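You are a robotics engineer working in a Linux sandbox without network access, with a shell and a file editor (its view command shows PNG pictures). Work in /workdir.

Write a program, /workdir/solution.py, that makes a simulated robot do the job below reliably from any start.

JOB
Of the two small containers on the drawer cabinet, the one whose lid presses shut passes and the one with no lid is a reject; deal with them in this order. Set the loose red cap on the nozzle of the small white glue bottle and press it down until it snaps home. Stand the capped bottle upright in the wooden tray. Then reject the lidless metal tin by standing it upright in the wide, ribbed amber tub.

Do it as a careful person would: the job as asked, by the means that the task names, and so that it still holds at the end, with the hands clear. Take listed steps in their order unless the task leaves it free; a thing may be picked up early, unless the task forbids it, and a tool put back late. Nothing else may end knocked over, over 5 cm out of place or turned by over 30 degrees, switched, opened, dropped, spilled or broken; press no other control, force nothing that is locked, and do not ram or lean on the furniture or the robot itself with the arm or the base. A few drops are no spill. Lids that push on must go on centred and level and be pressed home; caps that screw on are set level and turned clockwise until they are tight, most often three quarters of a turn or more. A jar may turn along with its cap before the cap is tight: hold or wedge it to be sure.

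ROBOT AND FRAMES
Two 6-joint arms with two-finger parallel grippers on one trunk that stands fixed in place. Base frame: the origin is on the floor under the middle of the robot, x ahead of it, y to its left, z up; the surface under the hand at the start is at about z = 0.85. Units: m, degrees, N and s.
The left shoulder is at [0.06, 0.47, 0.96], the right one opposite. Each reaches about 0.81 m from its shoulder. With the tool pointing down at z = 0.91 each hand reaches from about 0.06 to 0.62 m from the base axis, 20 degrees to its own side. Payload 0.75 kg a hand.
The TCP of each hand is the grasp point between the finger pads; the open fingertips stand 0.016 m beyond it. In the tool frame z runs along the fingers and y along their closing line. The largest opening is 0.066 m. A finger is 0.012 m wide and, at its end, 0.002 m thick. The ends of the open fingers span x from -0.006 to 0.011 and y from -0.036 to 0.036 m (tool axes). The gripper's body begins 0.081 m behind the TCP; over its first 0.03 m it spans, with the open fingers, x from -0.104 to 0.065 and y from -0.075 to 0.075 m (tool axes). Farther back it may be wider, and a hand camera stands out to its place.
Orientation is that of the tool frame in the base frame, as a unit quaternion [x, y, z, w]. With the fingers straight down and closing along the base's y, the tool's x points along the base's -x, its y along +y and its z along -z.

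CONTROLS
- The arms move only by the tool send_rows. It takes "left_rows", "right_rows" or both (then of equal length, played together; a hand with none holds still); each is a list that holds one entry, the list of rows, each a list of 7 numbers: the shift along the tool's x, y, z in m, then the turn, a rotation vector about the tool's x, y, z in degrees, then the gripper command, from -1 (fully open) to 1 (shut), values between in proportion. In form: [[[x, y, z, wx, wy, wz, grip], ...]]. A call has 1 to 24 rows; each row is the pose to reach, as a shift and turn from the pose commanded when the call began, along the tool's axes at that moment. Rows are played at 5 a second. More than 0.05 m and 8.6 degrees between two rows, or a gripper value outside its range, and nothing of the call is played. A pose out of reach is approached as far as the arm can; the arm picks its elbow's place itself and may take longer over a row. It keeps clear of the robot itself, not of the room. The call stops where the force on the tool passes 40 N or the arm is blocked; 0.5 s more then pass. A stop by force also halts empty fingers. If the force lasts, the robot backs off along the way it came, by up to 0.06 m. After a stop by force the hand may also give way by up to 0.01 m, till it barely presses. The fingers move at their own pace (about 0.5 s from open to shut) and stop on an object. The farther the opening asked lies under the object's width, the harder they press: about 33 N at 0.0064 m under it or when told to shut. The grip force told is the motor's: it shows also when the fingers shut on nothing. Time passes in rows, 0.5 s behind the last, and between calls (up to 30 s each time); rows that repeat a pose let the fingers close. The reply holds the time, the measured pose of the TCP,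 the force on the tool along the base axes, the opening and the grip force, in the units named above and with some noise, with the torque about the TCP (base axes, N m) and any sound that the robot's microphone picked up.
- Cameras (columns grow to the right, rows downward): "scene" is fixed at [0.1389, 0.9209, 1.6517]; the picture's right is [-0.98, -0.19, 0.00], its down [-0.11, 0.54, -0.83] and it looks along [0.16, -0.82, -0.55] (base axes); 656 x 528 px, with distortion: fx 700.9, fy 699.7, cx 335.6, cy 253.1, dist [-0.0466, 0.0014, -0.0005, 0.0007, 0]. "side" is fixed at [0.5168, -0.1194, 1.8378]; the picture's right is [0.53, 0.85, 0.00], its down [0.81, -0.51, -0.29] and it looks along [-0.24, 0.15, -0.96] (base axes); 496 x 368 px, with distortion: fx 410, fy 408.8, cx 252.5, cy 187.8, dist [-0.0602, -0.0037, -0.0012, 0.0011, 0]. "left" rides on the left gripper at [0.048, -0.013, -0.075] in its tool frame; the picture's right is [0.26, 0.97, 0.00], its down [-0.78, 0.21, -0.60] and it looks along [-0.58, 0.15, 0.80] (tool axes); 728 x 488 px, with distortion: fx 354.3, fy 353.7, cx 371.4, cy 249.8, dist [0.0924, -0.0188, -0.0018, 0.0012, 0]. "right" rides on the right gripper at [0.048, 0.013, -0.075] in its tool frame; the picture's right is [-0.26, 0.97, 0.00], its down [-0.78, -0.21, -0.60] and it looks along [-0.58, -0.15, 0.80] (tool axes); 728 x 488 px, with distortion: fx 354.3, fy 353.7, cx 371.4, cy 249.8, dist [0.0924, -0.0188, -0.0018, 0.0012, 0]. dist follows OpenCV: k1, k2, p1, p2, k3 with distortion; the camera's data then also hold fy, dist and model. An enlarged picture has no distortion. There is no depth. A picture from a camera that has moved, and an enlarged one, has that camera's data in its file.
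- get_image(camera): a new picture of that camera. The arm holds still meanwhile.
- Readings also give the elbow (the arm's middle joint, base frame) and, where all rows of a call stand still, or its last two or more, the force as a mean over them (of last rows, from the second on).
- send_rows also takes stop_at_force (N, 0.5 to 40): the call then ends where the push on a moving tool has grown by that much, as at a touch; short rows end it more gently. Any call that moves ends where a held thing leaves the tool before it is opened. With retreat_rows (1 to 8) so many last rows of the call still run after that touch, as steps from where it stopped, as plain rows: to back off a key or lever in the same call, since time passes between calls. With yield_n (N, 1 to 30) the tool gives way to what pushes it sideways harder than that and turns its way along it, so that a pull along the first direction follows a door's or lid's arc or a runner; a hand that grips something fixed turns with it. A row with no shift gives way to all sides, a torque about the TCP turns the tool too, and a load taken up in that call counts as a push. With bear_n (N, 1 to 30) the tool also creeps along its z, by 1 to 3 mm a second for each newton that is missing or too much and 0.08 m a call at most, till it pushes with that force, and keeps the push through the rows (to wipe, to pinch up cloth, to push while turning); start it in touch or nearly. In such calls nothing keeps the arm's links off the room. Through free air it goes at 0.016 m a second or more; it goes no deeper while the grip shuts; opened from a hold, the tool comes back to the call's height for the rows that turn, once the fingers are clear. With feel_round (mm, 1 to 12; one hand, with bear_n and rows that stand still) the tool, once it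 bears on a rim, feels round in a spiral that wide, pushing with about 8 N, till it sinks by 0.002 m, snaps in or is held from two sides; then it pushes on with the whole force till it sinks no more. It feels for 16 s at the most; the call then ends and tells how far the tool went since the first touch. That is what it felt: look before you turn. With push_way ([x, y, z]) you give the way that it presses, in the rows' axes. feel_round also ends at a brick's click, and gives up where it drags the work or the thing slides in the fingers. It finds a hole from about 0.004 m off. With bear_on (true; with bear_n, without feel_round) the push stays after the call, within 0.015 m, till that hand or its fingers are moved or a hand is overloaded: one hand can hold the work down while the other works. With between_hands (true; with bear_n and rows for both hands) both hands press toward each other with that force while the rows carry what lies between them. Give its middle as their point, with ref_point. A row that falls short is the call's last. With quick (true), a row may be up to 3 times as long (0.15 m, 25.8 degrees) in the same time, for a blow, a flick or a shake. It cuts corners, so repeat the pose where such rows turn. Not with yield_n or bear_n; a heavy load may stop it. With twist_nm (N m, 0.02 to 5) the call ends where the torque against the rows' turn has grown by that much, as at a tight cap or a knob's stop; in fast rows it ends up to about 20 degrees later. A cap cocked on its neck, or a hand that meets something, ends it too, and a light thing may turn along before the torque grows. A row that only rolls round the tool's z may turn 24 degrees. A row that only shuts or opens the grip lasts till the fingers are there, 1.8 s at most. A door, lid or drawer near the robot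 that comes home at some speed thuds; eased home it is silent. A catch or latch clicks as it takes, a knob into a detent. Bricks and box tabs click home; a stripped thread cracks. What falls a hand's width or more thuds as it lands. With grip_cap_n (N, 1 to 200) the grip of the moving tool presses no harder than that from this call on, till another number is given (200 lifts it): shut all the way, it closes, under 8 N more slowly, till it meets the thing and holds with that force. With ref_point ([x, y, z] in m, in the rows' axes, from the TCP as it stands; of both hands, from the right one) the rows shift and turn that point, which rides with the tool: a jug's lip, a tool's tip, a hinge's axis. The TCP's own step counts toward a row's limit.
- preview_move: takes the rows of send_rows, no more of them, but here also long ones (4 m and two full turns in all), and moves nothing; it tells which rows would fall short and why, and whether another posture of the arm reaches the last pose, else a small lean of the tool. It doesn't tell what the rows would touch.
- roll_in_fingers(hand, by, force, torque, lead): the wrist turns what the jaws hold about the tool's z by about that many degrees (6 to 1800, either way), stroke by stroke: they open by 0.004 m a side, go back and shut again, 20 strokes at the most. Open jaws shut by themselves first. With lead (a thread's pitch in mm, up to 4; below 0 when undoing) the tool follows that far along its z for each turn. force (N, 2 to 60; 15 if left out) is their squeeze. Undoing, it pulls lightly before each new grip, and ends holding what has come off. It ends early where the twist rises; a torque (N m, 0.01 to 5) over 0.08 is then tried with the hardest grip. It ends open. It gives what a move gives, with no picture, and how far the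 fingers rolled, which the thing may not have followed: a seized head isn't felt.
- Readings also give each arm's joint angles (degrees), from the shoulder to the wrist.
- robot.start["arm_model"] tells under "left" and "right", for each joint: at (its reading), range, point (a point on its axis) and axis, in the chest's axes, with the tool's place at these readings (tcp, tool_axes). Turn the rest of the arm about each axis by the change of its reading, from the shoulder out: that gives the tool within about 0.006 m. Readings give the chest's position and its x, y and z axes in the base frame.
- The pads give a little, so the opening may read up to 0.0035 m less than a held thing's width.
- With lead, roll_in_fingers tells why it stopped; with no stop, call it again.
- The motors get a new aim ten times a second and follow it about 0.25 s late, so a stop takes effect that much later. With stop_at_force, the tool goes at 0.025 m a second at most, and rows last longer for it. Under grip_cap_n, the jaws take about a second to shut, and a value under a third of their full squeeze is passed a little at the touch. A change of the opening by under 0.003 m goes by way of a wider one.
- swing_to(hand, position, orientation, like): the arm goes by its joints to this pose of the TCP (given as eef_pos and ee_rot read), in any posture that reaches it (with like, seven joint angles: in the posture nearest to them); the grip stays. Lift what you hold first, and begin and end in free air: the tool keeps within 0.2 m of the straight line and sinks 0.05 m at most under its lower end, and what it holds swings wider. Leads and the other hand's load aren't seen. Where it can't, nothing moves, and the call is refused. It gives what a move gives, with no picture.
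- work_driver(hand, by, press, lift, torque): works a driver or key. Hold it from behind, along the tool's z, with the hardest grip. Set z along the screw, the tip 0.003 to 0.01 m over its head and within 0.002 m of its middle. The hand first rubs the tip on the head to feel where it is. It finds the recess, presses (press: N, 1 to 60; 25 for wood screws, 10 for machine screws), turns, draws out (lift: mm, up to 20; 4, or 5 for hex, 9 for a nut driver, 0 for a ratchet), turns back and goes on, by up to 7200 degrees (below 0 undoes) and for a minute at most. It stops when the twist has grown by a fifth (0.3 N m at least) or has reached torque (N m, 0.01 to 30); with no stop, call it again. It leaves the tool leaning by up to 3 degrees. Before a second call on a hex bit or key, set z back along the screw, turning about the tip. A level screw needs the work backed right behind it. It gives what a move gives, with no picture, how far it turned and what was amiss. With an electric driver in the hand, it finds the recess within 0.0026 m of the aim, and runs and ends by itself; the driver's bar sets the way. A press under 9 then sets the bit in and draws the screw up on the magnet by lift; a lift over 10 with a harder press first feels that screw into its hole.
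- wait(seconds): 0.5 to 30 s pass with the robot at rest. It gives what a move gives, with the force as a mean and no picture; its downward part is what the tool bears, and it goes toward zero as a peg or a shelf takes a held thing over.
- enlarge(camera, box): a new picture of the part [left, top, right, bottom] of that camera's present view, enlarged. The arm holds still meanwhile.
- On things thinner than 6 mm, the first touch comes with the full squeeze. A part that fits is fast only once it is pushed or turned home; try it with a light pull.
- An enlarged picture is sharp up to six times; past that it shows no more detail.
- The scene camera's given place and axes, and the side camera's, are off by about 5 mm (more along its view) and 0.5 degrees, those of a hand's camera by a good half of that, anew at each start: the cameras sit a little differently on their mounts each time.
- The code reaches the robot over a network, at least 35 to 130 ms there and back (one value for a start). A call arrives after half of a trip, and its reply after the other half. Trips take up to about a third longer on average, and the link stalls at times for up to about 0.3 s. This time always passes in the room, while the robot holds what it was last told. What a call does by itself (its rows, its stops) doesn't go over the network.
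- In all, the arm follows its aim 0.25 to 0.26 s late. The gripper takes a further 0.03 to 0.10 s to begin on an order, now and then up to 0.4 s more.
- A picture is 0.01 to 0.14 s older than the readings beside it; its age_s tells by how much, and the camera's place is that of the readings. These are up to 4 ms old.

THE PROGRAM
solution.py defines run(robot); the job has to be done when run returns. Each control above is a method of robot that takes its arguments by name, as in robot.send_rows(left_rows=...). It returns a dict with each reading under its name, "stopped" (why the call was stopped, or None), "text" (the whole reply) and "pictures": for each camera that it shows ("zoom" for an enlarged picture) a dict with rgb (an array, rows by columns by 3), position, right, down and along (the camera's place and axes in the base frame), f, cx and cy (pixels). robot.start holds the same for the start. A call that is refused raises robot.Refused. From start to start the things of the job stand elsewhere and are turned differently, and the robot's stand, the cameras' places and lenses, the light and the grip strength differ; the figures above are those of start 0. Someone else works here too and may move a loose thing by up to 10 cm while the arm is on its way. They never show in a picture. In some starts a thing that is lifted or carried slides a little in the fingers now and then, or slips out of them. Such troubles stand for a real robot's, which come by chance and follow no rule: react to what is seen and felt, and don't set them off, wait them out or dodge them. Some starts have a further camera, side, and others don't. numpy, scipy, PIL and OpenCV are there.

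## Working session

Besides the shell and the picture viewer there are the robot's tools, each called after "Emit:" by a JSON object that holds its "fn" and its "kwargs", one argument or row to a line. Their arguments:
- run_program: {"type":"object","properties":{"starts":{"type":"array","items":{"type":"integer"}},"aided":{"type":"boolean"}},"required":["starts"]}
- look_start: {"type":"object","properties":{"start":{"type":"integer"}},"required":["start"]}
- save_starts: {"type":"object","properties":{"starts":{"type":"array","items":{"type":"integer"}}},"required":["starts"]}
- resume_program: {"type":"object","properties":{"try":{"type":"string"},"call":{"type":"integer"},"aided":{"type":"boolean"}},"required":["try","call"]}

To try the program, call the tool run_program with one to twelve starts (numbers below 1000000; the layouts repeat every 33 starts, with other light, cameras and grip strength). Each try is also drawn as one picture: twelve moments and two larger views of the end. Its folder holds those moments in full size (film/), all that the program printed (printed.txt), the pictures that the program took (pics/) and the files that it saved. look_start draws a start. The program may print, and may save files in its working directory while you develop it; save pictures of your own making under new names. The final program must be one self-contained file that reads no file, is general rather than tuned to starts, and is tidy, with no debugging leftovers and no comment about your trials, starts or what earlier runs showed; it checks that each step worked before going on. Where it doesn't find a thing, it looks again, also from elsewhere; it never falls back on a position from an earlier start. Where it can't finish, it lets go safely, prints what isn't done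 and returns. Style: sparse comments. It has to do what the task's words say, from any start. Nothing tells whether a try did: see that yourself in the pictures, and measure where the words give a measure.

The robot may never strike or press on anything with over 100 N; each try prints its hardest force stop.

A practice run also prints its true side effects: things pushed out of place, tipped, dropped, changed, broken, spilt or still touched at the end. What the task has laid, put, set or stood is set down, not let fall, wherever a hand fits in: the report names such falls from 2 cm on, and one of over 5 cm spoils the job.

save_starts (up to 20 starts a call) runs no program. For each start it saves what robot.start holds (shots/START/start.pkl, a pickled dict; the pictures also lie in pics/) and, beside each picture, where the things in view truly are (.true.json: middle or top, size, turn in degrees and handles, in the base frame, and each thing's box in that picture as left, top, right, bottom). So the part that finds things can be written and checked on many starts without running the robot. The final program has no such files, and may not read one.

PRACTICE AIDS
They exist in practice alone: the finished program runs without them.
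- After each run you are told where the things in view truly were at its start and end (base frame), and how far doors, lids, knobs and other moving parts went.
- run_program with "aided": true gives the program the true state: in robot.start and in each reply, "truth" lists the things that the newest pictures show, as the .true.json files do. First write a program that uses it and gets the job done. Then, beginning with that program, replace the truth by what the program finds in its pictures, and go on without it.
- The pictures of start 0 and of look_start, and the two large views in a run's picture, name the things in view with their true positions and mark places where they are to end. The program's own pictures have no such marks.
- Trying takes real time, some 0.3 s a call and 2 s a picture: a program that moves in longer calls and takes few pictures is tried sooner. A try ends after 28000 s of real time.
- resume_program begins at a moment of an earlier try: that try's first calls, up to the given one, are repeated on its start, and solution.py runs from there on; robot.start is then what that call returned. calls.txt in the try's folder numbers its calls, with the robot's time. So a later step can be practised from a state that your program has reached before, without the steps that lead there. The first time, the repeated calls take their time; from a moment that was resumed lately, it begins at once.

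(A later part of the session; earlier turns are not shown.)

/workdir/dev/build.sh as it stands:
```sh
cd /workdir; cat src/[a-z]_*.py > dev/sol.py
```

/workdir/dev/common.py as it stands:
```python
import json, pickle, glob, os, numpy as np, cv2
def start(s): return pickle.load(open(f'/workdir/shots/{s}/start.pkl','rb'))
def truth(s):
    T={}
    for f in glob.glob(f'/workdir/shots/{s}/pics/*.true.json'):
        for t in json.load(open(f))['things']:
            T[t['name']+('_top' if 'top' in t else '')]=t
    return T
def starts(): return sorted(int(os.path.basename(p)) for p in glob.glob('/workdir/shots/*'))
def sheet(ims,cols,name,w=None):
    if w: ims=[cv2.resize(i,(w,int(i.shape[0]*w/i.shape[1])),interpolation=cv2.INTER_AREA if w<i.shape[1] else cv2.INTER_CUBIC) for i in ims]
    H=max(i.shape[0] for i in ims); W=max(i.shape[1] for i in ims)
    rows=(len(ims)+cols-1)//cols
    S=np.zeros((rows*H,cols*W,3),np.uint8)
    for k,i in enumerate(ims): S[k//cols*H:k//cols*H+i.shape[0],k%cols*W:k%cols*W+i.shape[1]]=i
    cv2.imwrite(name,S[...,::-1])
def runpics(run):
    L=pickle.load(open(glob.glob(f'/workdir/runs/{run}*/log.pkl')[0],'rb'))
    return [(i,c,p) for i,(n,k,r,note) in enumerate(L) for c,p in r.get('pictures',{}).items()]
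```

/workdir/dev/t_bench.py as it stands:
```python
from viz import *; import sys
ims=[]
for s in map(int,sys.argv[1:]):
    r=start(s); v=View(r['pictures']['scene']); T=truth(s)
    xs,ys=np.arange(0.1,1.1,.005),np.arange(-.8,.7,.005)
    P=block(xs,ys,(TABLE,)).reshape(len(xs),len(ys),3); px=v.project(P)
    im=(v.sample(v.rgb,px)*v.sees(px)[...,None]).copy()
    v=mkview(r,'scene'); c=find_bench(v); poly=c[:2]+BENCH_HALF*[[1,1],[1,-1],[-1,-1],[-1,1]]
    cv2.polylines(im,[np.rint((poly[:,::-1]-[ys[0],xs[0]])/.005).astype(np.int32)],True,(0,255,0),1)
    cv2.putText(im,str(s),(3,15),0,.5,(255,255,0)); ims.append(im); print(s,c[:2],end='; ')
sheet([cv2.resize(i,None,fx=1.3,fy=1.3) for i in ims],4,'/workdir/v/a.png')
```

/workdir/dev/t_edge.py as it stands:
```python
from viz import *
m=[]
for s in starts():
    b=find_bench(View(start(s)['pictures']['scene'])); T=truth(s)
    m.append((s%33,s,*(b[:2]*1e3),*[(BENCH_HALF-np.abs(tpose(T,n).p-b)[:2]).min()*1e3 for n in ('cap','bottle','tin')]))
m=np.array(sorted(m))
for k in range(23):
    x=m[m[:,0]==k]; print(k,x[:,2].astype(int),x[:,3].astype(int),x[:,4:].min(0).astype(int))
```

```bash
cd /workdir; cat src/i_job.py
```

```text
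# ---------------------------------------------------------------- finding things

class Lookout:
    def __init__(self, rig, plan):
        self.rig, self.plan = rig, plan

    def survey(self):
        rig = self.rig
        views = {camera: View(rig.robot.start["pictures"][name]) for name, camera in rig.cameras.items()}
        for camera, view in views.items():
            if camera.arm:
                rig.calibrate(camera, view)
                camera.arm.anchor()
            rig.masked(view, camera)
        scene = rig.cameras["scene"]
        rig.bench = find_bench(views[scene])
        for thing in rig.things:
            self.spot(views[scene], scene, thing, rig.bench, BENCH_HALF, False)
        for camera, view in views.items():
            for thing in rig.known():
                if camera is not scene and rig.in_sight(view, camera, thing):
                    rig.confirm(view, camera, thing)
        for camera in views:
            for tilt in (15, 0, 30):
                if camera.arm and not camera.calibrated:
                    self.plan.travel(camera.arm, Pose([0.33, -0.2 * SIDE[camera.name], 1.1], pointing(0, tilt)))
                    view = rig.view(camera)
                    view.open = view.frame
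                    rig.calibrate(camera, view)

    def visit(self, point, farther=False, **wishes):
        """Take an empty hand's camera to a place from which it sees the point; gives that camera, or None."""
        rig, plan = self.rig, self.plan
        for arm in sorted(rig.arms.values(), key=lambda arm: np.linalg.norm(shoulder(arm.hand) - point), reverse=farther):
            if not plan.load(arm):
                plan.make_way(arm)
                if tool := plan.lookout(arm, point, **wishes):
                    plan.travel(arm, tool)
                    return rig.cameras[arm.hand]

    def viewpoints(self, point, roam):
        """The cameras as they stand, then the empty hands taken to places from which they see more."""
        rig = self.rig
        yield from rig.cameras.values()
        places = [point, *(box.middle for box in (rig.tub, rig.tray) if box.local),
                  *(rig.bench + block((-0.17, 0.02), (0.19, 0, -0.19), (0,)))]
        for place in places if roam else ():
            if camera := self.visit(np.r_[place[:2], TABLE + 0.03], distances=(0.34, 0.4)):
                yield camera
                yield rig.cameras["scene"]

    def spot(self, view, camera, thing, middle, spread, lying):
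        """Search this picture for the thing, and take what an enlarged one bears out."""
        rig = self.rig
        fit = rig.seek(view, camera, thing, middle, spread, attitudes_of(thing.shape, lying))
        if fit.credit > 0.3:
            rig.put(thing, fit.pose, 0.01)
            closer = rig.view(camera, [thing])
            fit = rig.seek(closer, camera, thing, fit.pose(thing.pivot), 0.02, [thing.pose.R])
            if fit.support > 0.6 and fit.credit > 0.35:
                rig.adopt(closer, camera, thing, fit)
                if not (lying or thing.fallen) or self.inspect(thing):
                    return True
            thing.local = None
        return False

    def inspect(self, thing):
        """See from close by and from elsewhere how a fallen thing rests; says whether that has become clear."""
        rig, shape = self.rig, thing.shape
        for farther in (False, True):
            near = self.visit(thing.middle, farther, tilts=(15, 0, 30, -15), ignored=[thing], axis=thing.pose.axis)
            views = {camera: rig.view(camera, [thing]) for camera in rig.cameras.values()
                     if camera is near or rig.would_see(camera, thing, 0.5)}
            fits = max(({camera: rig.seek(view, camera, thing, thing.middle, 0.025, attitudes_of(shape, lying))
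                         for camera, view in views.items()} for lying in (False, True)),
                       key=lambda fits: sum(fit.credit for fit in fits.values()))
            found = [camera for camera, fit in fits.items() if fit.support > 0.6 and fit.credit > 0.25]
            if not found:
                return False
            best = max(found, key=lambda camera: fits[camera].support + 0.2 * (camera is near))
            rig.adopt(views[best], best, thing, fits[best])
            there = [best] + [camera for camera in views if camera is not best and rig.confirm(views[camera], camera, thing)]
            if len(there) < min(len(views), 2):
                return False
            if shape not in MOUTH or self.tell_ends(thing, [views[camera] for camera in there]):
                return True
        return thing.upright

    def tell_ends(self, thing, views):
        """Turn the thing's model so that its mouth, which has a sharp rim, is where the pictures show it."""
        shape, pose, votes = thing.shape, thing.pose, 0.0
        for view in views:
            for way, height in ((-1, 0.0), (1, shape.height)):
                if 0.22 < way * unit(view.pose.p - pose(height * UP)) @ pose.axis < 0.8:
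                    sharpness = rim_sharpness(view, shape, pose, height, self.rig.others(thing))
                    self.rig.note("end", way * pose.axis, way * unit(view.pose.p - pose(height * UP)) @ pose.axis, sharpness, view.f)
                    if sharpness is not None:
                        votes += way * MOUTH[shape] * np.clip(np.log(sharpness / 0.13 + 1e-3), -0.7, 0.7)
        if votes < -0.3:
            thing.local = pose * Pose(shape.height * UP, rot_y(np.pi))
        return abs(votes) > 0.3

    def locate(self, thing, roam=True):
        """Search for a thing that is not where it was; says whether it is found."""
        rig = self.rig
        rig.lose(thing)
        everywhere = (rig.bench, BENCH_HALF + 0.12)
        areas = [everywhere] if thing.last is None else [(thing.last, 0.13), everywhere]
        for count, camera in enumerate(self.viewpoints(areas[0][0], roam)):
            view = rig.view(camera)
            may_lie = thing not in (rig.tub, rig.tray) and (thing.fallen or count >= len(rig.cameras))
            for area in areas if roam else areas[:1]:
                if any(self.spot(view, camera, thing, *area, lying) for lying in (False, True)[:1 + may_lie]):
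                    return True
        return False

    def verify(self, thing, first=None):
        """Whether a camera shows the thing where it is expected; None if none has it in sight."""
        rig, verdict = self.rig, None
        for camera in sorted(rig.cameras.values(), key=lambda camera: camera is not first):
            if rig.would_see(camera, thing):
                if rig.look(camera, [thing]).get(thing):
                    return True
                verdict = False
        return verdict

    def expect(self, thing, first=None):
        if self.verify(thing, first) is False:
            if not thing.arm:
                self.rig.lose(thing)
            raise Trouble(f"the {thing.shape.name} is not where it was")

    def keep_track(self, camera):
        """Look over everything in sight, and find again what has been moved."""
        rig = self.rig
        for thing, there in rig.look(camera).items():
            if not there and not thing.arm and not self.verify(thing, camera):
                old, plain = thing.pose, any(rig.would_see(c, thing, 0.7) for c in rig.cameras.values())
                if not self.locate(thing, roam=False):
                    if plain:
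                        raise Trouble(f"the {thing.shape.name} is not where it was")
                    rig.put(thing, old, 0.02)


# ---------------------------------------------------------------- handling things

class Hands:
    def __init__(self, rig, plan, eyes):
        self.rig, self.plan, self.eyes = rig, plan, eyes

    def inside(self, thing, box, drop=0.0):
        step = 0.035 if box.shape is TRAY else 0.01
        offsets = [p for p in block(*[np.arange(-3, 4) * step] * 2, (0,)) if box.shape.margin(p) > thing.shape.radius + 0.012]
        spots = [(0.002 * np.linalg.norm(p) / step, Pose(box.pose(p + (box.shape.floor + drop) * UP))) for p in offsets]
        return Aim(spots, 0.028 + box.shape.height - box.shape.floor - drop, 12)

    def free_spots(self, thing, attitudes=(np.eye(3),), drop=0.0):
        """Clear places on the bench, the roomiest and nearest first."""
        rig, shape, spots = self.rig, thing.shape, []
        for R in attitudes:
            for x, y, z in rig.bench + block(np.arange(-0.21, 0.03, 0.03), np.arange(-0.24, 0.25, 0.03), (0,)):
                middle = np.array([x, y, z + drop + rest_height(shape, R)])
                spot = Pose(middle - R @ thing.pivot, R)
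                hull = spot(shape.hull())
                room = min(other.distance(pose.inv()(hull)).min() for other, pose in rig.others(thing))
                if room > 0.012 and rig.on_bench(hull).min() > 0.025:
                    spots.append((0.02 * np.linalg.norm(middle - thing.middle) + 0.25 * max(0.06 - room, 0), spot))
        return sorted(spots, key=lambda spot: spot[0])

    def pick(self, thing, arm, grip, stance):
        rig, plan, eyes, camera = self.rig, self.plan, self.eyes, self.rig.cameras[arm.hand]
        planned = thing.pose

        def goal(back):
            tool = stance.turned(align(planned.axis, thing.pose.axis), planned.p).shifted(thing.pose.p - planned.p)
            return tool.shifted(back * way_out(tool))

        plan.make_way(arm)
        if abs(arm.opening - FULL_OPEN) > 0.003:
            arm.set_opening(FULL_OPEN)
        for back in (0.13, 0.06):
            plan.travel(arm, goal(back))
            eyes.keep_track(camera)
            eyes.expect(thing, camera)
            if np.linalg.norm(thing.pose.p - planned.p) > 0.025:
                raise Trouble(f"the {thing.shape.name} has been moved")
        arm.set_opening(grip.opening)
        for back, within in ((0.025, 0.003), (0, 0.001)):
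            if plan.clearance(arm, goal(0), grip.opening, [thing]) < 0:
                raise Trouble(f"there is no room at the {thing.shape.name}")
            for _ in range(4):
                plan.settle(arm, goal(back), within)
                eyes.expect(thing, camera)
                if arm.tool.gap(goal(back))[0] < 1.8 * within:
                    break
        arm.set_opening(0, grip_cap_n=grip.squeeze)
        rig.note("grip", arm.opening, grip.width, arm.squeeze)
        if not max(grip.width - 0.005, 0.0009) < arm.opening < grip.width + 0.004:
            raise Trouble(f"the grip on the {thing.shape.name} has failed")
        rig.take(thing, arm)
        plan.slide(arm, arm.tool.shifted(0.02 * UP), 0.006, learn=False)
        eyes.expect(thing, camera)

    def way_to(self, thing, aims):
        """The first aim that the held thing can reach, with the stance there."""
        for aim in aims:
            worth, stance = self.plan.stance(thing.arm, thing, thing.local, thing.arm.opening + 0.016, aim)
            self.rig.note("way_to", worth)
            if stance:
                return aim, stance
        return None, None

    def holding(self, thing, stance, pose):
        """The tool pose, headed like the stance, that has the held thing's foot and axis as in this pose."""
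        now = stance * thing.local
        return stance.turned(align(now.axis, pose.axis), now.p).shifted(pose.p - now.p)

    def set_down(self, thing, aims, box=None):
        """Set the held thing down at the first aim that it can reach; aims is called anew as things move."""
        plan, eyes, arm = self.plan, self.eyes, thing.arm
        camera = self.rig.cameras[arm.hand]
        plan.make_way(arm)
        for count in range(5):
            aim, stance = self.way_to(thing, aims())
            if not stance:
                raise Trouble(f"there is no way to set the {thing.shape.name} down")
            spot = stance * thing.local
            goal = lambda height: self.holding(thing, stance, spot.shifted(height * UP))
            if count and np.linalg.norm((thing.pose.p - spot.p)[:2]) < 0.012 and arm.tool.gap(stance)[1] < 30:
                break
            plan.travel(arm, goal(aim.rise))
            eyes.expect(thing, camera)
            eyes.keep_track(camera)
            if box:
                eyes.expect(box, camera)
        for height in (aim.rise - 0.008, 0.012):
            plan.slide(arm, goal(height))
            eyes.expect(thing, camera)
        self.touch_down(thing, goal)

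    def touch_down(self, thing, goal):
        """Lower the thing till the arm is held up by it or the hand has no more room, and let go."""
        arm, rig = thing.arm, self.rig
        try:
            for depth in (0.002, 0.005, 0.009, 0.013, 0.018, 0.024, 0.03):
                if depth > 0.002 and self.plan.clearance(arm, goal(-depth), arm.opening, [thing]) < -0.001:
                    break
                self.plan.slide(arm, goal(-depth), 0.005, learn=False)
                rig.note("down", depth, (arm.tool.p - goal(0).p) * 1e3, arm.force)
                if depth > 0.002 and arm.tool.p[2] - goal(-depth).p[2] > 0.002:
                    break
        except Stopped:
            if arm.tool.p[2] - goal(0).p[2] > 0.003:
                raise
        self.release(thing)

    def release(self, thing):
        arm, pose = thing.arm, thing.pose
        arm.set_opening(arm.opening + 0.016, grip_cap_n=200)
        self.rig.put(thing, pose, 0.008)
        thing.fallen = False
        self.plan.slide(arm, arm.tool.shifted(0.05 * way_out(arm.tool)), learn=False)

    def put_aside(self, thing):
        self.set_down(thing, lambda: (Aim(self.free_spots(thing, attitudes, drop)[:24], 0.028) for drop in (0, 0.008, 0.016)
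                                      for attitudes in ([np.eye(3)], attitudes_of(BOTTLE, True)[::6])))

    def shift(self, thing, serves, attitudes=(np.eye(3),)):
        """Move a thing to a clear place on the bench from which the job can go on; says whether there is one."""
        here, good = thing.local, []
        for R in attitudes:
            spots = self.free_spots(thing, [R])
            for cost, spot in spots[:2] + spots[2:34:8]:
                thing.local = spot
                good += [(cost, spot)] if serves() else []
                thing.local = here
            if choice := good and self.plan.choose(thing, Aim(good, 0.028)):
                self.pick(thing, *choice)
                self.set_down(thing, lambda: [Aim(good, 0.028)])
                return True
        return False

    def make_room(self, thing, serves):
        """Shift the thing, or else the tin, which may be in its way."""
        return self.shift(thing, serves) or thing is not self.rig.tin and self.shift(self.rig.tin, serves)

    def stand_up(self, thing):
        """Stand a fallen thing on the bench, or else lay it with its top toward the robot, so that the next try can."""
        standing = lambda: Aim(self.free_spots(thing)[:40:4], 0.028)
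        choose = lambda: self.plan.choose(thing, standing())
        if choice := choose():
            self.pick(thing, *choice)
            self.set_down(thing, lambda: [standing()])
        elif not self.shift(thing, choose, [pointing(yaw, 90) for yaw in (135, 225, 180)]):
            raise Trouble(f"there is no way to stand the {thing.shape.name} up")

    def fetch(self, thing, choose):
        """Pick the thing in the way that choose gives, or else stand it up or move it; says whether it is held."""
        if choice := choose():
            self.pick(thing, *choice)
        elif not thing.upright:
            self.stand_up(thing)
        elif not self.make_room(thing, choose):
            raise Trouble(f"there is no way to bring the {thing.shape.name} to its place")
        return bool(thing.arm)


# ---------------------------------------------------------------- the job

class Job:
    def __init__(self, robot):
        self.rig = Rig(robot)
        self.plan = Planner(self.rig)
        self.eyes = Lookout(self.rig, self.plan)
        self.hands = Hands(self.rig, self.plan, self.eyes)
        self.cappings = 0

    def seat(self):
        """Where the cap's mouth is in the bottle's frame."""
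        return self.rig.bottle.pose.inv()(self.rig.cap.pose.p)

    def nozzle(self):
        return Aim([(0, Pose(self.rig.bottle.pose([0, 0, SEAT])))], 0.05, meant=[self.rig.bottle])

    def watch_capping(self, arm):
        rig, own, seen = self.rig, self.rig.cameras[arm.hand], False
        self.eyes.expect(rig.cap, own)
        for camera in rig.cameras.values():
            if camera.name != "side" and rig.would_see(camera, rig.bottle):
                seen |= rig.look(camera, [rig.bottle] + [rig.cap] * (camera is not own)).get(rig.bottle, False)
        rig.note("seat", self.seat() * 1e3, angle(rig.cap.pose.axis, UP))
        if not seen:
            self.eyes.expect(rig.bottle, own)

    def fetch_cap(self):
        rig, hands = self.rig, self.hands
        choose = lambda: self.plan.choose(rig.cap, self.nozzle())
        capping = lambda: any(self.plan.stance(arm, rig.cap, grip.held, grip.opening, self.nozzle(), 0.004)[1]
                              for grip in standing_grips(CAP) for arm in rig.arms.values())
        if not rig.bottle.upright:
            hands.stand_up(rig.bottle)
        elif capping():
            hands.fetch(rig.cap, choose)
        elif not hands.make_room(rig.bottle, capping):
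            raise Trouble("there is no way to the nozzle")

    def cap_bottle(self):
        rig, plan, eyes, hands = self.rig, self.plan, self.eyes, self.hands
        cap, bottle = rig.cap, rig.bottle
        if not cap.arm:
            return self.fetch_cap()
        arm, helper, aimed = cap.arm, rig.other(cap.arm), bottle.pose.p
        stance = bottle.upright and hands.way_to(cap, [self.nozzle()])[1]
        if not stance:
            return hands.put_aside(cap)
        if self.cappings >= 2:
            return self.begin_anew()
        goal = lambda height: hands.holding(cap, stance, Pose(bottle.pose([0, 0, height])))

        def steady():
            if np.linalg.norm(bottle.pose.p - aimed) > 0.025 or not bottle.upright:
                raise Trouble("the bottle has been moved")

        plan.make_way(arm)
        plan.travel(arm, goal(BOTTLE.height + 0.035))
        eyes.keep_track(rig.cameras[arm.hand])
        steady()
        tool = plan.lookout(helper, bottle.pose([0, 0, 0.075]), tilts=(35, 20, 45), ignored=[bottle, cap])
        if tool:
            plan.travel(helper, tool)
            eyes.keep_track(rig.cameras[helper.hand])
        self.watch_capping(arm)
        for _ in range(5):
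            steady()
            plan.settle(arm, goal(BOTTLE.height + 0.007), 0.0018)
            self.watch_capping(arm)
            if np.linalg.norm(self.seat()[:2]) < 0.003 and angle(cap.pose.axis, UP) < 1.8:
                break
        self.cappings += 1
        for _ in range(3):
            steady()
            if self.thread(arm):
                break
            self.watch_capping(arm)
        else:
            raise Trouble("the cap does not go over the nozzle")
        rig.heard = ""
        try:
            self.press(arm, goal)
        finally:
            if "snap" in rig.heard:
                self.join(arm)
        self.pull(arm)

    def begin_anew(self):
        """A cap that will not go on is held otherwise than it seems: put it down, to be looked at afresh."""
        self.hands.put_aside(self.rig.cap)
        self.rig.lose(self.rig.cap)
        self.rig.cap.fallen, self.cappings = True, 0

    def left_on_nozzle(self):
        """Whether a cap that has left the fingers sits on the nozzle."""
        rig = self.rig
        rig.cap.local = rig.bottle.pose * Pose((SEAT + 0.002) * UP)
        rig.filter.reset(rig.cap.slot, freedom(0.003, 3))
        if not self.eyes.verify(rig.cap) or np.linalg.norm(self.seat()[:2]) > 0.005:
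            rig.cap.local = None
        return bool(rig.cap.local)

    def thread(self, arm):
        """Centre the cap just over the nozzle's tip and lower it; says whether it has passed the tip."""
        cap, bottle, hover = self.rig.cap, self.rig.bottle, BOTTLE.height + 0.005
        for _ in range(12):
            if np.linalg.norm(self.seat()[:2]) < 0.0007 and abs(self.seat()[2] - hover) < 0.003:
                break
            arm.nudge(cap.pose.p, bottle.pose(hover * UP) - cap.pose.p)
            self.rig.note("nudge", self.seat() * 1e3, angle(cap.pose.axis, UP))
        arm.nudge(cap.pose.p, (BOTTLE.height - 0.008 - self.seat()[2]) * UP, learn=False)
        self.rig.note("thread", self.seat() * 1e3, angle(cap.pose.axis, UP))
        if self.seat()[2] < BOTTLE.height - 0.004:
            return True
        arm.nudge(cap.pose.p, (hover + 0.002 - self.seat()[2]) * UP)
        return False

    def press(self, arm, goal):
        """Lower the cap to its seat, then bear on it harder and harder till it snaps."""
        rig = self.rig
        for height in (SEAT + 0.006, SEAT - 0.002):
            self.plan.slide(arm, goal(height), 0.004, learn=False)
            rig.note("press", height, self.seat() * 1e3, arm.force, rig.heard)
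            if "snap" in rig.heard or self.seat()[2] > height + 0.005:
                return
        for force in (3, 6, 10, 15):
            arm.follow([goal(min(self.seat()[2], SEAT) - 0.002)], 0.004, push=-force * UP)
            rig.note("press", force, self.seat() * 1e3, arm.force, rig.heard)
            if "snap" in rig.heard or abs(self.seat()[2] - SEAT + 0.001) > 0.005 or np.linalg.norm(self.seat()[:2]) > 0.003:
                return

    def hang(self, arm):
        """Take the bottle as hanging from the held cap."""
        rig = self.rig
        rig.bottle.local, rig.bottle.arm = rig.cap.local * Pose((0, 0, -SEAT)), arm
        rig.filter.reset(rig.bottle.slot, freedom(0.002, 2))

    def join(self, arm):
        rig = self.rig
        self.hang(arm)
        rig.bottle.reshape(CAPPED)
        rig.things.remove(rig.cap)

    def pull(self, arm):
        """Lift the cap; if it is home the bottle comes along."""
        rig, bottle = self.rig, self.rig.bottle
        self.plan.slide(arm, arm.tool.shifted(0.028 * UP), 0.005, learn=False)
        if bottle.shape is not CAPPED:
            if self.eyes.verify(bottle, rig.cameras[arm.hand]) is not False and self.seat()[2] > SEAT + 0.012:
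                raise Trouble("the cap has not snapped home")
            resting = bottle.pose
            self.hang(arm)
            if not self.eyes.verify(bottle, rig.cameras[arm.hand]) or self.seat()[2] > SEAT + 0.006:
                rig.put(bottle, resting, 0.005)
                raise Trouble("the cap has not snapped home")
            self.join(arm)
        self.eyes.expect(bottle, rig.cameras[arm.hand])

    def deliver(self, thing, box):
        hands = self.hands
        aims = lambda: [hands.inside(thing, box, drop) for drop in (0, 0.008, 0.016)]
        choose = lambda: next(filter(None, (self.plan.choose(thing, aim) for aim in aims())), None)
        if thing.arm and not hands.way_to(thing, aims()[:1])[1]:
            hands.put_aside(thing)
        elif thing.arm or hands.fetch(thing, choose):
            hands.set_down(thing, aims, box)
            self.eyes.expect(thing)

    def stands_in(self, thing, box):
        return (thing.local and box.local and not thing.arm and not thing.fallen and thing.upright
                and box.shape.margin(box.pose.inv()(thing.pose.p)) > 0.7 * thing.shape.radius)

    def to_do(self):
        rig = self.rig
        steps = [("the cap is not on the bottle", rig.bottle.shape is CAPPED, self.cap_bottle),
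                 ("the bottle is not in the tray", self.stands_in(rig.bottle, rig.tray), lambda: self.deliver(rig.bottle, rig.tray)),
                 ("the tin is not in the tub", self.stands_in(rig.tin, rig.tub), lambda: self.deliver(rig.tin, rig.tub))]
        return [(lack, step) for lack, done, step in steps if not done]

    def recover(self):
        """Get the hands clear of whatever they do not hold."""
        rig, plan = self.rig, self.plan
        rig.call("wait", seconds=2)
        for arm in rig.arms.values():
            for thing in plan.load(arm):
                if arm.opening < 0.0009 or not self.eyes.verify(thing, rig.cameras[arm.hand]):
                    rig.lose(thing)
            if not plan.load(arm) and arm.grip == 1:
                arm.set_opening(arm.opening + 0.018, grip_cap_n=200)
            if arm.tool.p[2] < 1.0:
                plan.slide(arm, arm.tool.shifted(0.04 * (UP if plan.load(arm) else way_out(arm.tool))), learn=False)

    def withdraw(self):
        for arm in self.rig.arms.values():
            for thing in self.plan.load(arm):
                self.hands.put_aside(thing)
        for arm in self.rig.arms.values():
            self.plan.make_way(arm)

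    def advance(self):
        """Take the next step; says whether the job is seen to be done."""
        rig = self.rig
        for thing in rig.things:
            if not (thing.local or thing is rig.cap and self.left_on_nozzle() or self.eyes.locate(thing)):
                raise Trouble(f"the {thing.shape.name} is not to be found")
        if self.to_do():
            self.to_do()[0][1]()
            return False
        self.withdraw()
        for thing in rig.things:
            self.eyes.expect(thing)
        return not self.to_do()

    def persist(self, step, tries):
        """Repeat a step till it is done, recovering from troubles, unless one of them keeps coming back."""
        troubles, troubled = [], False
        for _ in range(tries):
            try:
                if troubled:
                    troubled = False
                    self.recover()
                if step() is not False:
                    return True
            except (Trouble, self.rig.robot.Refused) as trouble:
                print("Trouble:", trouble)
                troubles, troubled = troubles + [str(trouble)], True
                if troubles.count(str(trouble)) > 4:
                    break
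        return False

    def do(self):
        self.persist(self.eyes.survey, 3)
        if not self.persist(self.advance, 40):
            self.persist(lambda: (self.recover(), self.withdraw()), 4)
            for lack in [lack for lack, _ in self.to_do()] or ["the result could not be checked"]:
                print("Not done:", lack)


def run(robot):
    Job(robot).do()
```

```bash
cd /workdir; cat src/h_plan.py src/f_arm.py; grep -n "BENCH" src/*.py
```

```text
# ---------------------------------------------------------------- planning

class Grip:
    """A way to hold a thing: a point of it lies at pad (tool x, z), and the tool leans by tilt from its axis."""

    def __init__(self, point, pad, tilt, width, opening, cost, squeeze=200):
        R = pointing(0, tilt)
        self.held = Pose(np.array(point) - R @ [pad[0], 0, pad[1]], R).inv()
        self.width, self.opening, self.cost, self.squeeze = width, opening, cost, squeeze


def pinch(side, tilt):
    """A grip on the tin's wall, with the part of the fingers that lies below the rim centred on it."""
    back, front = np.tan(np.radians(abs(tilt) + 17)), 0.0104 * np.cos(np.radians(tilt))
    depth = min(0.02, (0.034 - front) / back)
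    bulge = (depth * back + front) ** 2 / (8 * TIN.radius)
    corner = (np.copysign(0.5, tilt) * (depth * back - front), side * (0.0313 - bulge / 2), TIN.height - depth)
    return Grip(corner, (0.0026 + np.copysign(0.0052, tilt), 0.016), tilt, bulge + 0.001, 0.026,
                0.0001 * abs(tilt) + 0.001 * max(abs(tilt) - 42, 0))


def across(shape, height, tilt, cost):
    """A grip across a fallen thing, with the fingertips kept off the bench."""
    width, a = 2 * shape.width_at(height), np.radians(abs(tilt))
    beyond = min((shape.radius - 0.0014 - 0.0052 * abs(np.cos(a))) / np.sin(a), 0.008)
    return Grip((0, 0, height), (0.0026, 0.016 - beyond), tilt, width, min(width + 0.014, FULL_OPEN),
                cost + 0.0001 * abs(abs(tilt) - 55) + 0.002 * (tilt < 0), 200 if width < 0.013 else 20)


def fallen_grips(shape):
    heights = {CAP: (0.015, 0.008), BOTTLE: (0.072, 0.03), CAPPED: (0.096, 0.034), TIN: (0.078, 0.05, 0.022)}[shape]
    return [across(shape, height, side * tilt, 0.006 * k) for k, height in enumerate(heights) for side in (-1, 1)
            for tilt in (40, 50, 60, 75, 90, 105, 120, 135)]


def standing_grips(shape):
    if shape is TIN:
        return [pinch(side, tilt) for side in (-1, 1) for tilt in range(0, 56, 5)]
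    tilts, cost = range(10, 56, 5), lambda tilt: 0.00015 * abs(tilt - 15)
    if shape is BOTTLE:
        return [Grip((0, 0, 0.0745), (0.0026, 0.011), tilt, 0.0135, 0.03, cost(tilt), 20) for tilt in tilts]
    return [Grip((0, 0, shape.height - 0.008), (0.0026, 0.009), tilt, 0.012, 0.03, cost(tilt)) for tilt in tilts]


class Aim:
    """Where a thing is to go: (cost, pose) spots, reached from rise above. It may lean so many degrees there,
    and the fingers may come close to the things meant."""

    def __init__(self, spots, rise=0.04, lean=0, meant=()):
        self.spots, self.rise, self.lean, self.meant = spots, rise, lean, list(meant)


def bearing(hand, point):
    way = point - shoulder(hand)
    return np.degrees(np.arctan2(way[1], way[0]))


def way_out(tool):
    return unit(UP - tool.axis)


def awkwardness(hand, tool):
    """How poorly the arm takes this pose, in metres of clearance that avoiding it is worth."""
    joints = inverse(hand, tool)
    if joints is None:
        return 1.0
    spare = np.minimum(joints - JOINT_LOW, JOINT_HIGH - joints).min()
    return (2 * max(stretch(hand, tool) - REACH + 0.012, 0) + 0.002 * max(16 - joints[4], 0) + 0.004 * max(10 - spare, 0)
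            + 0.00004 * abs(joints[3]) + 0.00002 * abs(joints[5]) + 0.0002 * max(abs(joints[5]) - 80, 0))


def watching(hand, point, tilt, distance, swing=0):
    """The tool pose from which the hand's camera sees the point just ahead of the fingertips."""
    R = pointing(bearing(hand, point) + swing, tilt)
    eye = np.array([0.048, 0.013 * SIDE[hand], -0.075])
    return Pose(point - R @ (eye + distance * unit(np.array([-0.42, -0.12 * SIDE[hand], 0.9]))), R)


def parked(hand):
    return Pose([0.15, -0.24 * SIDE[hand], 1.1], pointing(30 * SIDE[hand], 15))


class Planner:
    ROOM = 0.022

    def __init__(self, rig):
        self.rig = rig

    def load(self, arm):
        return [t for t in self.rig.known() if t.arm is arm]

    def clearance(self, arm, tool, opening, meant=(), load=(), needed=-1.0):
        """Least distance from the hand, its arm and its load to anything, or the first one under what is needed.
        Fingers and load may touch what is meant."""
        fingers, body = map(tool, hand_points(arm.hand, round(min(opening, FULL_OPEN), 3)))
        near = np.vstack([fingers] + [(tool * thing.local)(thing.shape.hull()) for thing in load])
        gap = min(body[:, 2].min() - TABLE, (near[:, 2].min() - TABLE) * (4 if meant else 1))
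        things = sorted((t for t in self.rig.known() if t.arm is not arm), key=lambda t: np.linalg.norm(t.middle - tool.p))
        for thing in things:
            if gap < needed:
                return gap
            gap = min(gap, thing.shape.distance(thing.pose.inv()(body if thing in meant else np.vstack([body, near]))).min())
        joints = inverse(arm.hand, tool)
        if joints is None or (joints < JOINT_LOW).any() or (joints > JOINT_HIGH).any():
            return -1.0
        centres, radii = arm_balls(arm.hand, joints)
        return min(gap, (centres[:, 2] - radii)[5:].min() - TABLE, self.rig.off_neighbour(np.vstack([body, near])).min(),
                   (self.rig.off_neighbour(centres) - radii).min(),
                   *((thing.shape.distance(thing.pose.inv()(centres)) - radii).min() for thing in things))

    def apart(self, arm, tool):
        """Least distance from the hand to the other arm."""
        other = self.rig.other(arm)
        balls, sizes = arm_balls(other.hand, other.joints)
        balls = np.vstack([balls, other.tool([[0, 0, -0.01], [0, 0, -0.05], [-0.02, 0, -0.11]])])
        points = tool(np.vstack(hand_points(arm.hand, round(arm.opening, 3)))[::4])
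        return (np.linalg.norm(points[:, None] - balls, axis=2) - np.r_[sizes, 0.04, 0.06, 0.1]).min() - 0.015

    def best(self, options, room, least, beat=-np.inf):
        """Of (cost, poses) options with the least clearance or more, the best one's worth and first pose."""
        best = (beat, None)
        for cost, poses in sorted(options, key=lambda option: option[0]):
            gap, needed = self.ROOM, max(least, best[0] + cost + 1e-6)
            if gap < needed:
                break
            if all((gap := min(gap, room(tool, needed))) >= needed for tool in poses):
                best = (gap - cost, poses[0])
        return best if best[1] else (-np.inf, None)

    def stance(self, arm, thing, held, opening, aim, spare=0.0, beat=-np.inf):
        """The worth and tool pose of the best way to have the thing, held thus, at the aim."""
        options, hand = [], arm.hand
        rolls = [Pose((0, 0, 0), rot_z(a)) * held.inv() for a in np.radians(np.arange(0, 360, 10))]
        ends = np.array([[roll.p, roll([0, 0, -WRIST_TO_TCP])] for roll in rolls])
        for extra, spot in aim.spots:
            tips, wrists = np.moveaxis(spot(ends), 1, 0)
            excess = np.linalg.norm(wrists - shoulder(hand), axis=1) - REACH + 1.5 * spare
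            for k in np.flatnonzero((wrists[:, 2] > tips[:, 2] - 0.01) & (excess < 0.003 + 0.003 * aim.lean)):
                tool = spot * rolls[k]
                if aim.lean and excess[k] > 0:
                    tool = within_reach(hand, tool, tool.p)
                cost = extra + awkwardness(hand, tool) + 0.3 * max(excess[k], 0)
                if cost < min(0.09, self.ROOM - beat):
                    raised = within_reach(hand, tool.shifted(aim.rise * UP), spot.p + aim.rise * UP)
                    cost = max(cost, extra + awkwardness(hand, raised) - 0.024) + 0.0006 * angle(tool.axis, raised.axis)
                    options.append((cost, [tool, tool.shifted(0.04 * way_out(tool)), raised]))
        room = lambda tool, needed: self.clearance(arm, tool, opening, [thing] + aim.meant, needed=needed)
        return self.best(options, room, 0.001 + spare, beat)

    def choose(self, thing, aim):
        """The arm, grip and stance that serve best both to pick the thing and to bring it to the aim, or None."""
        grips, spare = (standing_grips(thing.shape), 0.003) if thing.upright else (fallen_grips(thing.shape), 0.0)
        best = (-np.inf, None)
        for grip in sorted(grips, key=lambda grip: grip.cost):
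            for arm in self.rig.arms.values():
                beat = (best[0] + grip.cost - 0.25 * self.ROOM) / 0.75
                worth, tool = self.stance(arm, thing, grip.held, grip.opening, Aim([(0, thing.pose)]), spare, beat)
                if worth - grip.cost > best[0]:
                    beat = (best[0] + grip.cost - 0.25 * worth) / 0.75
                    there = self.stance(arm, thing, grip.held, grip.width + 0.018, aim, 0.004, beat)[0]
                    worth = 0.75 * min(worth, there) + 0.25 * max(worth, there) - grip.cost
                    best = max(best, (worth, (arm, grip, tool)), key=lambda option: option[0])
        self.rig.note("choose", thing.shape.name, best[0], *(best[1] and (best[1][0].hand, angle(best[1][1].held.axis, -UP), inverse(best[1][0].hand, best[1][2])) or ()))
        return best[1]

    def lookout(self, arm, point, distances=(0.26, 0.32), tilts=(0, 15, 30), ignored=(), axis=None):
        """A clear pose from which the hand's camera sees the point, aslant to the axis if any, or None."""
        things = [(t.shape, t.pose) for t in self.rig.known() if t not in ignored]
        options = []
        for distance in distances:
            for tilt in tilts:
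                for swing in (0, -30, 30, -60, 60):
                    tool = watching(arm.hand, point, tilt, distance, swing)
                    eye = (tool * self.rig.cameras[arm.hand].local).p
                    covered = hidden(point[None], eye, things)[0]
                    askew = 0 if axis is None else abs(abs(unit(eye - point) @ axis) - 0.7)
                    options.append((awkwardness(arm.hand, tool) + 0.05 * (distance - distances[0]) + 0.015 * covered
                                    + 0.025 * askew + 0.0001 * abs(tilt - tilts[0]), [tool]))
        room = lambda tool, needed: min(self.clearance(arm, tool, arm.opening) - 0.015, self.apart(arm, tool))
        worth, tool = self.best(options, room, 0.003)
        return tool if worth > 0 else None

    def leg(self, arm, start, goal):
        foot = next((thing.local.p for thing in self.load(arm)), np.zeros(3))
        return [within_limits(arm.hand, within_reach(arm.hand, tool, tool(foot))) for tool in straight(start, goal)]

    def swing(self, arm, start, goal):
        """A leg on which each joint turns evenly."""
        ends = [inverse(arm.hand, self.leg(arm, end, end)[0]) for end in (start, goal)]
        if any(joints is None for joints in ends):
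            return self.leg(arm, start, goal)
        n = int(np.abs(ends[1] - ends[0]).max() / 3) + 2
        return [forward(arm.hand, joints)[0] for joints in np.linspace(*ends, n)[1:]]

    def route(self, arm, goal):
        """Legs of a clear way to the goal: straight if it can be, else over the things."""
        start, load = arm.tool, self.load(arm)
        room = lambda tool: min(self.clearance(arm, tool, arm.opening, (), load), self.apart(arm, tool))
        ends = [(end.p, max(room(self.leg(arm, end, end)[0]), -0.03)) for end in (start, goal)]
        best = (-np.inf, None)
        for over in (self.leg, self.swing):
            for height in (0, 0.96, 0.99, 1.02, 1.05, 1.075, 1.1, 1.13):
                a, b = (end.shifted(max(height - end.p[2], 0) * UP) for end in (start, goal))
                legs = [make(arm, p, q) for make, p, q in ((self.leg, start, a), (over, a, b), (self.leg, b, goal))
                        if p.gap(q)[0] > 1e-6 or p.gap(q)[1] > 1e-3]
                poses = [tool for leg in legs for tool in leg]
                joints = [arm.joints + arm.offsets] + [inverse(arm.hand, tool) for tool in poses]
                if any(q is None for q in joints) or np.abs(np.diff(joints, axis=0)[:, 3::2]).max(initial=0) > 25:
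                    continue
                wanted = lambda tool: min(self.ROOM, *(gap - 0.002 + 0.15 * np.linalg.norm(tool.p - p) for p, gap in ends))
                spare = min((room(tool) - wanted(tool) for tool in poses), default=0)
                if spare >= 0:
                    return legs
                best = max(best, (spare, legs), key=lambda option: option[0])
        if best[0] < -0.014:
            raise Trouble("there is no clear way")
        return best[1]

    def travel(self, arm, goal):
        for leg in self.route(arm, goal):
            arm.follow(leg, 0.014 if self.load(arm) else 0.02)

    def make_way(self, arm):
        """Park the other hand, unless it holds something."""
        other = self.rig.other(arm)
        if not self.load(other) and other.tool.gap(parked(other.hand))[0] > 0.04:
            self.travel(other, parked(other.hand))

    def slide(self, arm, goal, pace=0.008, learn=True):
        arm.follow(self.leg(arm, arm.tool, goal), pace, learn)

    def settle(self, arm, goal, within):
        for _ in range(5):
            if np.linalg.norm((goal.p - arm.tool.p) * [1, 1, 0.6]) < within and arm.tool.gap(goal)[1] < 0.7:
                break
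            self.slide(arm, goal, 0.006)


# ---------------------------------------------------------------- moving an arm

class Arm:
    """Moves in true poses: the read joints plus offsets, then shifted. Each joint is led by its friction."""
    ERROR = np.diag([1.0, 0.7, 0.8, 3.0, 2.0, 4.0, 0.004, 0.004, 0.004]) ** 2
    STIFFNESS = np.array([0.9, 2.6, 3.5, 0.18, 0.65, 0.18])
    PLAY = np.array([0.05, 0.06, 0.09, 0.2, 0.12, 0.25])

    def __init__(self, rig, hand, slot):
        self.rig, self.hand, self.slot = rig, hand, slot
        self.offsets, self.shift, self.trim = np.zeros(6), np.zeros(3), np.zeros((2, 6))
        self.joints, self.command, self.grip = None, None, -1.0

    @property
    def tool(self):
        return forward(self.hand, self.joints + self.offsets)[0].shifted(self.shift)

    @property
    def middle(self):
        return self.tool.p

    def motion(self, point):
        M = np.zeros((6, STATE))
        M[:, self.slot] = np.c_[jacobian(self.hand, self.joints + self.offsets, point - self.shift), np.eye(6, 3)]
        return M

    def correct(self, step):
        self.offsets, self.shift = self.offsets + step[:6], self.shift + step[6:]

    def read(self, reply):
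        joints, place = np.delete(reply[self.hand + "_joint angles"], 2), np.array(reply[self.hand + "_eef_pos"])
        J = jacobian(self.hand, joints, place)[:3]
        self.moved_to(joints + J.T @ np.linalg.solve(J @ J.T + 4e-6 * np.eye(3), place - forward(self.hand, joints)[0].p))
        self.opening, self.squeeze = reply[self.hand + "_gripper_width"], reply[self.hand + "_finger_force"]
        self.force = np.array(reply.get(self.hand + "_mean force", reply[self.hand + "_force"]))

    def moved_to(self, joints):
        if self.joints is not None:
            way = np.abs(joints - self.joints)
            turning = (0.008 * way + 0.004 * way.max() + 0.08 * ramp(way, 0.15, 1.0)) * [0.6, 0.8, 0.8, 1.6, 1.4, 2.0]
            shifting = np.full(3, (0.04 * way.max() + 0.3 * ramp(way.max(), 0.15, 3.0)) * MM)
            self.rig.filter.loosen(self.slot, np.diag(np.r_[turning, shifting]) ** 2)
        self.joints = joints

    def joints_for(self, tool):
        joints = inverse(self.hand, tool.shifted(-self.shift))
        if joints is None:
            raise Trouble("a pose is out of reach")
        return joints - self.offsets

    def lead(self, joints, way):
        """How far the command must run ahead of each joint that moves this way (-1 to 1; 0 holds it)."""
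        out = np.linalg.norm((forward(self.hand, joints)[2] - shoulder(self.hand))[:2])
        low = np.array([-0.08, -0.08 - 5.2 * out, -0.78, -0.2, -0.38, -0.22])
        high = np.array([0.1, -0.18, 0.02, 0.2, 0.25, 0.25])
        return (high + low) / 2 + self.trim[0] + way * ((high - low) / 2 + self.trim[1])

    def send(self, commands, **options):
        """Play joint commands as rows; says why the last call stopped, if it did."""
        poses = [self.command]
        for joints in commands:
            last, pose = poses[-1], forward(self.hand, joints)[0]
            shift, rotation = last.gap(pose)
            n = int(max(shift / 0.045, rotation / 8)) + 1
            poses += [last.toward(pose, k / n) for k in range(1, n)] + [pose]
        for first in range(1, len(poses), 24):
            chunk = poses[first:first + 24]
            steps = [self.command.inv() * pose for pose in chunk]
            rows = [[*step.p.tolist(), *np.degrees(rotvec(step.R)).tolist(), self.grip] for step in steps]
            reply = self.rig.call("send_rows", **{self.hand + "_rows": [rows]}, **options)
            self.command = chunk[-1]
            if reply["stopped"]:
                return reply["stopped"]

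    def anchor(self):
        """Make the commanded pose known again; the hand must be in free air."""
        self.command = forward(self.hand, self.joints + self.lead(self.joints, 0))[0]
        self.rig.call("swing_to", hand=self.hand, position=self.command.p.tolist(),
                      orientation=Rotation.from_matrix(self.command.R).as_quat().tolist())

    def follow(self, path, pace, learn=False, push=np.zeros(3)):
        """Ease along a path of true poses at about pace metres a row, and come to rest at its end, pushing thus."""
        track = np.vstack([self.joints] + [self.joints_for(tool) for tool in path])
        poses = [forward(self.hand, joints)[0] for joints in track]
        steps = [max(shift, rotation * 0.004) for shift, rotation in map(Pose.gap, poses, poses[1:])]
        along = np.r_[0, np.cumsum(np.maximum(steps, 0.002 * np.abs(np.diff(track, axis=0)).max(1) + 1e-7))]
        n = int(np.ceil(along[-1] / pace)) + 1
        at = lambda s: np.array([np.interp(s * along[-1], along, track[:, j]) for j in range(6)]).T
        t = np.arange(n + 1) / n
        s = t * t * (3 - 2 * t)
        rows, ways = at(s), np.clip((at(s + 0.02) - at(s - 0.02)) / 0.04 / self.PLAY, -1, 1)
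        ways[0] *= 0.7
        bend = np.degrees(push @ self.motion(path[-1].p)[:3, self.slot][:, :6]) / self.STIFFNESS
        commands = [joints + self.lead(joints, way) + bend for joints, way in zip(rows, ways)]
        stopped = self.send(commands + commands[-1:] * 2 + [rows[-1] + self.lead(rows[-1], 0) + bend])
        if stopped:
            self.anchor()
            raise Stopped(stopped)
        if learn:
            short = np.clip(rows[-1] - self.joints, -0.4, 0.4)
            self.trim = np.clip(self.trim + [0.45 * short, 0.12 * short * ways[-1]], [[-0.9], [-0.06]], [[0.9], [0.3]])

    def nudge(self, point, shift, learn=True):
        """Shift a point that rides with the tool a little, by the three big joints alone, which do it most finely."""
        R = rot_z(np.radians(bearing(self.hand, point)))
        shift = R @ np.where(np.abs(shift @ R) > [0.0004, 0.0004, 0.0015], shift @ R, 0)
        step = np.r_[np.linalg.solve(self.motion(point)[:3, self.slot][:, :3], shift), 0, 0, 0]
        self.follow([forward(self.hand, self.joints + self.offsets + step)[0].shifted(self.shift)], 0.004, learn)

    def set_opening(self, opening, **options):
        self.grip = float(np.clip(1 - 2 * opening / FULL_OPEN, -1, 1))
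        self.rig.call("send_rows", **{self.hand + "_rows": [[[0.0] * 6 + [self.grip]] * 3]}, **options)


def straight(start, goal):
    shift, rotation = start.gap(goal)
    n = int(max(shift / 0.012, rotation / 4)) + 1
    return [start.toward(goal, (k + 1) / n) for k in range(n)]
src/b_shapes.py:133:BENCH, BENCH_HALF = np.array([0.55, -0.06, TABLE]), np.array([0.26, 0.3])
src/d_search.py:136:    within = lambda grown: cv2.boxFilter(wood, -1, [int(n) | 1 for n in 2 * (BENCH_HALF + grown)[::-1] / step],
src/d_search.py:139:    return grid.reshape(-1, 3)[np.where(np.abs(grid - BENCH).max(2) < 0.15, score, -np.inf).argmax()]
src/g_rig.py:9:        self.robot, self.filter, self.heard, self.bench = robot, Filter(), "", BENCH
src/g_rig.py:157:        return (BENCH_HALF - np.abs(points - self.bench)[..., :2]).min(-1)
src/g_rig.py:161:        corner = self.bench + [0.08 - BENCH_HALF[0], BENCH_HALF[1] + 0.1, 0.2]
src/g_rig.py:203:        half = BENCH_HALF + (0.025 if camera.arm else 0.01)
src/i_job.py:20:            self.spot(views[scene], scene, thing, rig.bench, BENCH_HALF, False)
src/i_job.py:109:        everywhere = (rig.bench, BENCH_HALF + 0.12)
```

```bash
cd /workdir/dev; export OMP_NUM_THREADS=1; sh build.sh; python t_edge.py; python t_bench.py 140 8 74 107 11 77 110 143; cat viz.py | head -60
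```

```text
0 [525 530 525 545] [-39 -34 -34 -49] [29 20 44]
1 [525 535 540 530] [-39 -44 -29 -34] [133  65  68]
2 [540 535 505 520] [-79 -84 -74 -79] [ 13 182  65]
3 [530 540 530 535] [-34 -64 -29 -29] [ 26 184  31]
4 [530 535 535 530] [-129 -139 -139 -154] [148  86  40]
5 [530 525 530 540] [-79 -74 -84 -69] [ 38 214  30]
6 [575 585 590 580] [ -9 -29 -39 -44] [ 79 129  28]
7 [535 535 535 540] [-79 -99 -79 -89] [134 206 102]
8 [540 520 530 500] [-94 -99 -74  80] [45 25 32]
9 [515 525 540 520] [-79 -84 -89 -89] [ 79 100  33]
10 [590 590 590 585] [-124 -154 -114 -134] [79 36 25]
11 [545 515 545 535] [-134   35 -124 -124] [74 77 47]
12 [545 545 525 530] [-89 -69 -94 -89] [118  38  17]
13 [535 525 550 530] [-79 -84 -74 -84] [69 19 26]
14 [575 580 575] [-34 -14  -9] [ 89 225  56]
15 [535 545 535] [-64 -64 -84] [11 84 19]
16 [585 575 585] [-34 -44 -44] [146  96  74]
17 [545 540 535] [-84 -69 -84] [126 160  98]
18 [535 540 530] [-124 -139 -134] [159 151  47]
19 [540 530 535] [-24 -29 -29] [145  84  75]
20 [550 535 535] [-79 -94 -74] [ 20 204  43]
21 [525 535 545] [-114 -124 -124] [ 11 160  16]
22 [520 525 535] [-179 -184 -184] [128  89  34]
140 [0.5  0.08]; 8 [ 0.54 -0.09]; 74 [ 0.52 -0.1 ]; 107 [ 0.53 -0.07]; 11 [ 0.55 -0.13]; 77 [ 0.52 -0.13]; 110 [ 0.55 -0.12]; 143 [0.53 0.09]; from common import *
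import sol
from sol import *
np.set_printoptions(precision=2,suppress=True,linewidth=200)
NAMES={'cap':('nozzle cap',.012),'bottle':('labelled thin-glue bottle',.052),'tin':('swab tin',.05),'tub':('wax tub_top',.012),'tray':('wooden tray_top',.008)}
SH={s.name:s for s in (CAP,BOTTLE,TIN,TUB,TRAY)}
def tpose(T,n):
    t=T[NAMES[n][0]]; return Pose([*t.get('centre',t.get('top'))[:2],.85])
def tdict(lst): return {t['name']+('_top' if 'top' in t else ''):t for t in lst}
def draw(view,items,k=1,crop=None,size=500,mask=True):
    im=view.rgb.copy(); o=np.zeros(2)
    if mask: im[view.open<1]=im[view.open<1]//2+np.array([0,0,70],np.uint8)
    if crop is not None:
        px=view.project(crop[1](crop[0].hull())); c=(px.min(0)+px.max(0))/2; h=np.ptp(px,axis=0).max()*.62+3; k=size/2/h; o=c-h
        im=cv2.warpAffine(im,np.array([[k,0,-k*o[0]],[0,k,-k*o[1]]]),(size,size),flags=cv2.INTER_CUBIC)
    elif k!=1: im=cv2.warpAffine(im,np.array([[k,0,0],[0,k,0]],float),tuple((view.size*k).astype(int)),flags=cv2.INTER_CUBIC)
    for sh,pose,*col in items:
        for u,v in (outline(view,sh,pose,[])[1]-o)*k: cv2.circle(im,(int(u*16),int(v*16)),18,col[0] if col else (0,255,0),-1,cv2.LINE_AA,4)
    return im
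def loadlog(run): return pickle.load(open(sorted(glob.glob(f'/workdir/runs/{run}*/log.pkl'))[0],'rb'))
def rpose(r,h): return Pose(r[h+'_eef_pos'],Rotation.from_quat(r[h+'_ee_rot']).as_matrix())
def mkview(r,cam,pic=None,wood=None):
    v=View(pic or r['pictures'][cam],wood)
    for h in SIDE:
        tool=rpose(r,h); own=h==cam
        for k,part in enumerate(hand_parts(h,r[h+'_gripper_width'])):
            if not own or k<2: v.hide(tool(part),0.002 if own else 0.004)
        if not own:
            for c,rad in zip(*arm_balls(h,np.array(r[h+'_joint angles'])[[0,1,3,4,5,6]])):
                v.hide(c+block(*[(-.55*rad,.55*rad)]*3),0)
    return v
class Group:
    name='group'
    def __init__(s,items): s.items=items; s.height=0; s.radius=1
    def edges(s,eye):
        P,N=[],[]
        for sh,pose in s.items:
            p,n=sh.edges(pose.inv()(eye)); p=pose(p); k=~hidden(p,eye,s.items)
            if sh is CAP: k&=np.arange(len(k))%3==0
            P.append(p[k]); N.append(n[k]@pose.R.T)
        return np.vstack(P),np.vstack(N)
    def distance(s,p): return np.ones(p.shape[:-1])
def camfit(v,items,tool,inits):
    """returns E with true tool = E * read tool"""
    G=Group(items); best=None
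    for E in inits:
        f=Fit(E.inv())
        dist=.2
        piv=v.pose([0,0,dist])
        for slack in (.012,):
            f=refine(v,G,f.pose,.015,4,slack,pivot=piv)
        if best is None or f.support>best.support: best=f
    best=refine(v,G,best.pose,.03,6,.003,pivot=piv)
    return best.pose.inv(),best.support
def getlog(run):
    L=pickle.load(open(sorted(glob.glob(f'/workdir/runs/{run}*/log.pkl'),key=len)[0],'rb'))
    for n,k,o,_ in L:
        for p in (o.get('pictures') or {}).values():
            if 'jpg' in p: p['rgb']=cv2.imdecode(p['jpg'],cv2.IMREAD_COLOR)
    return L
```

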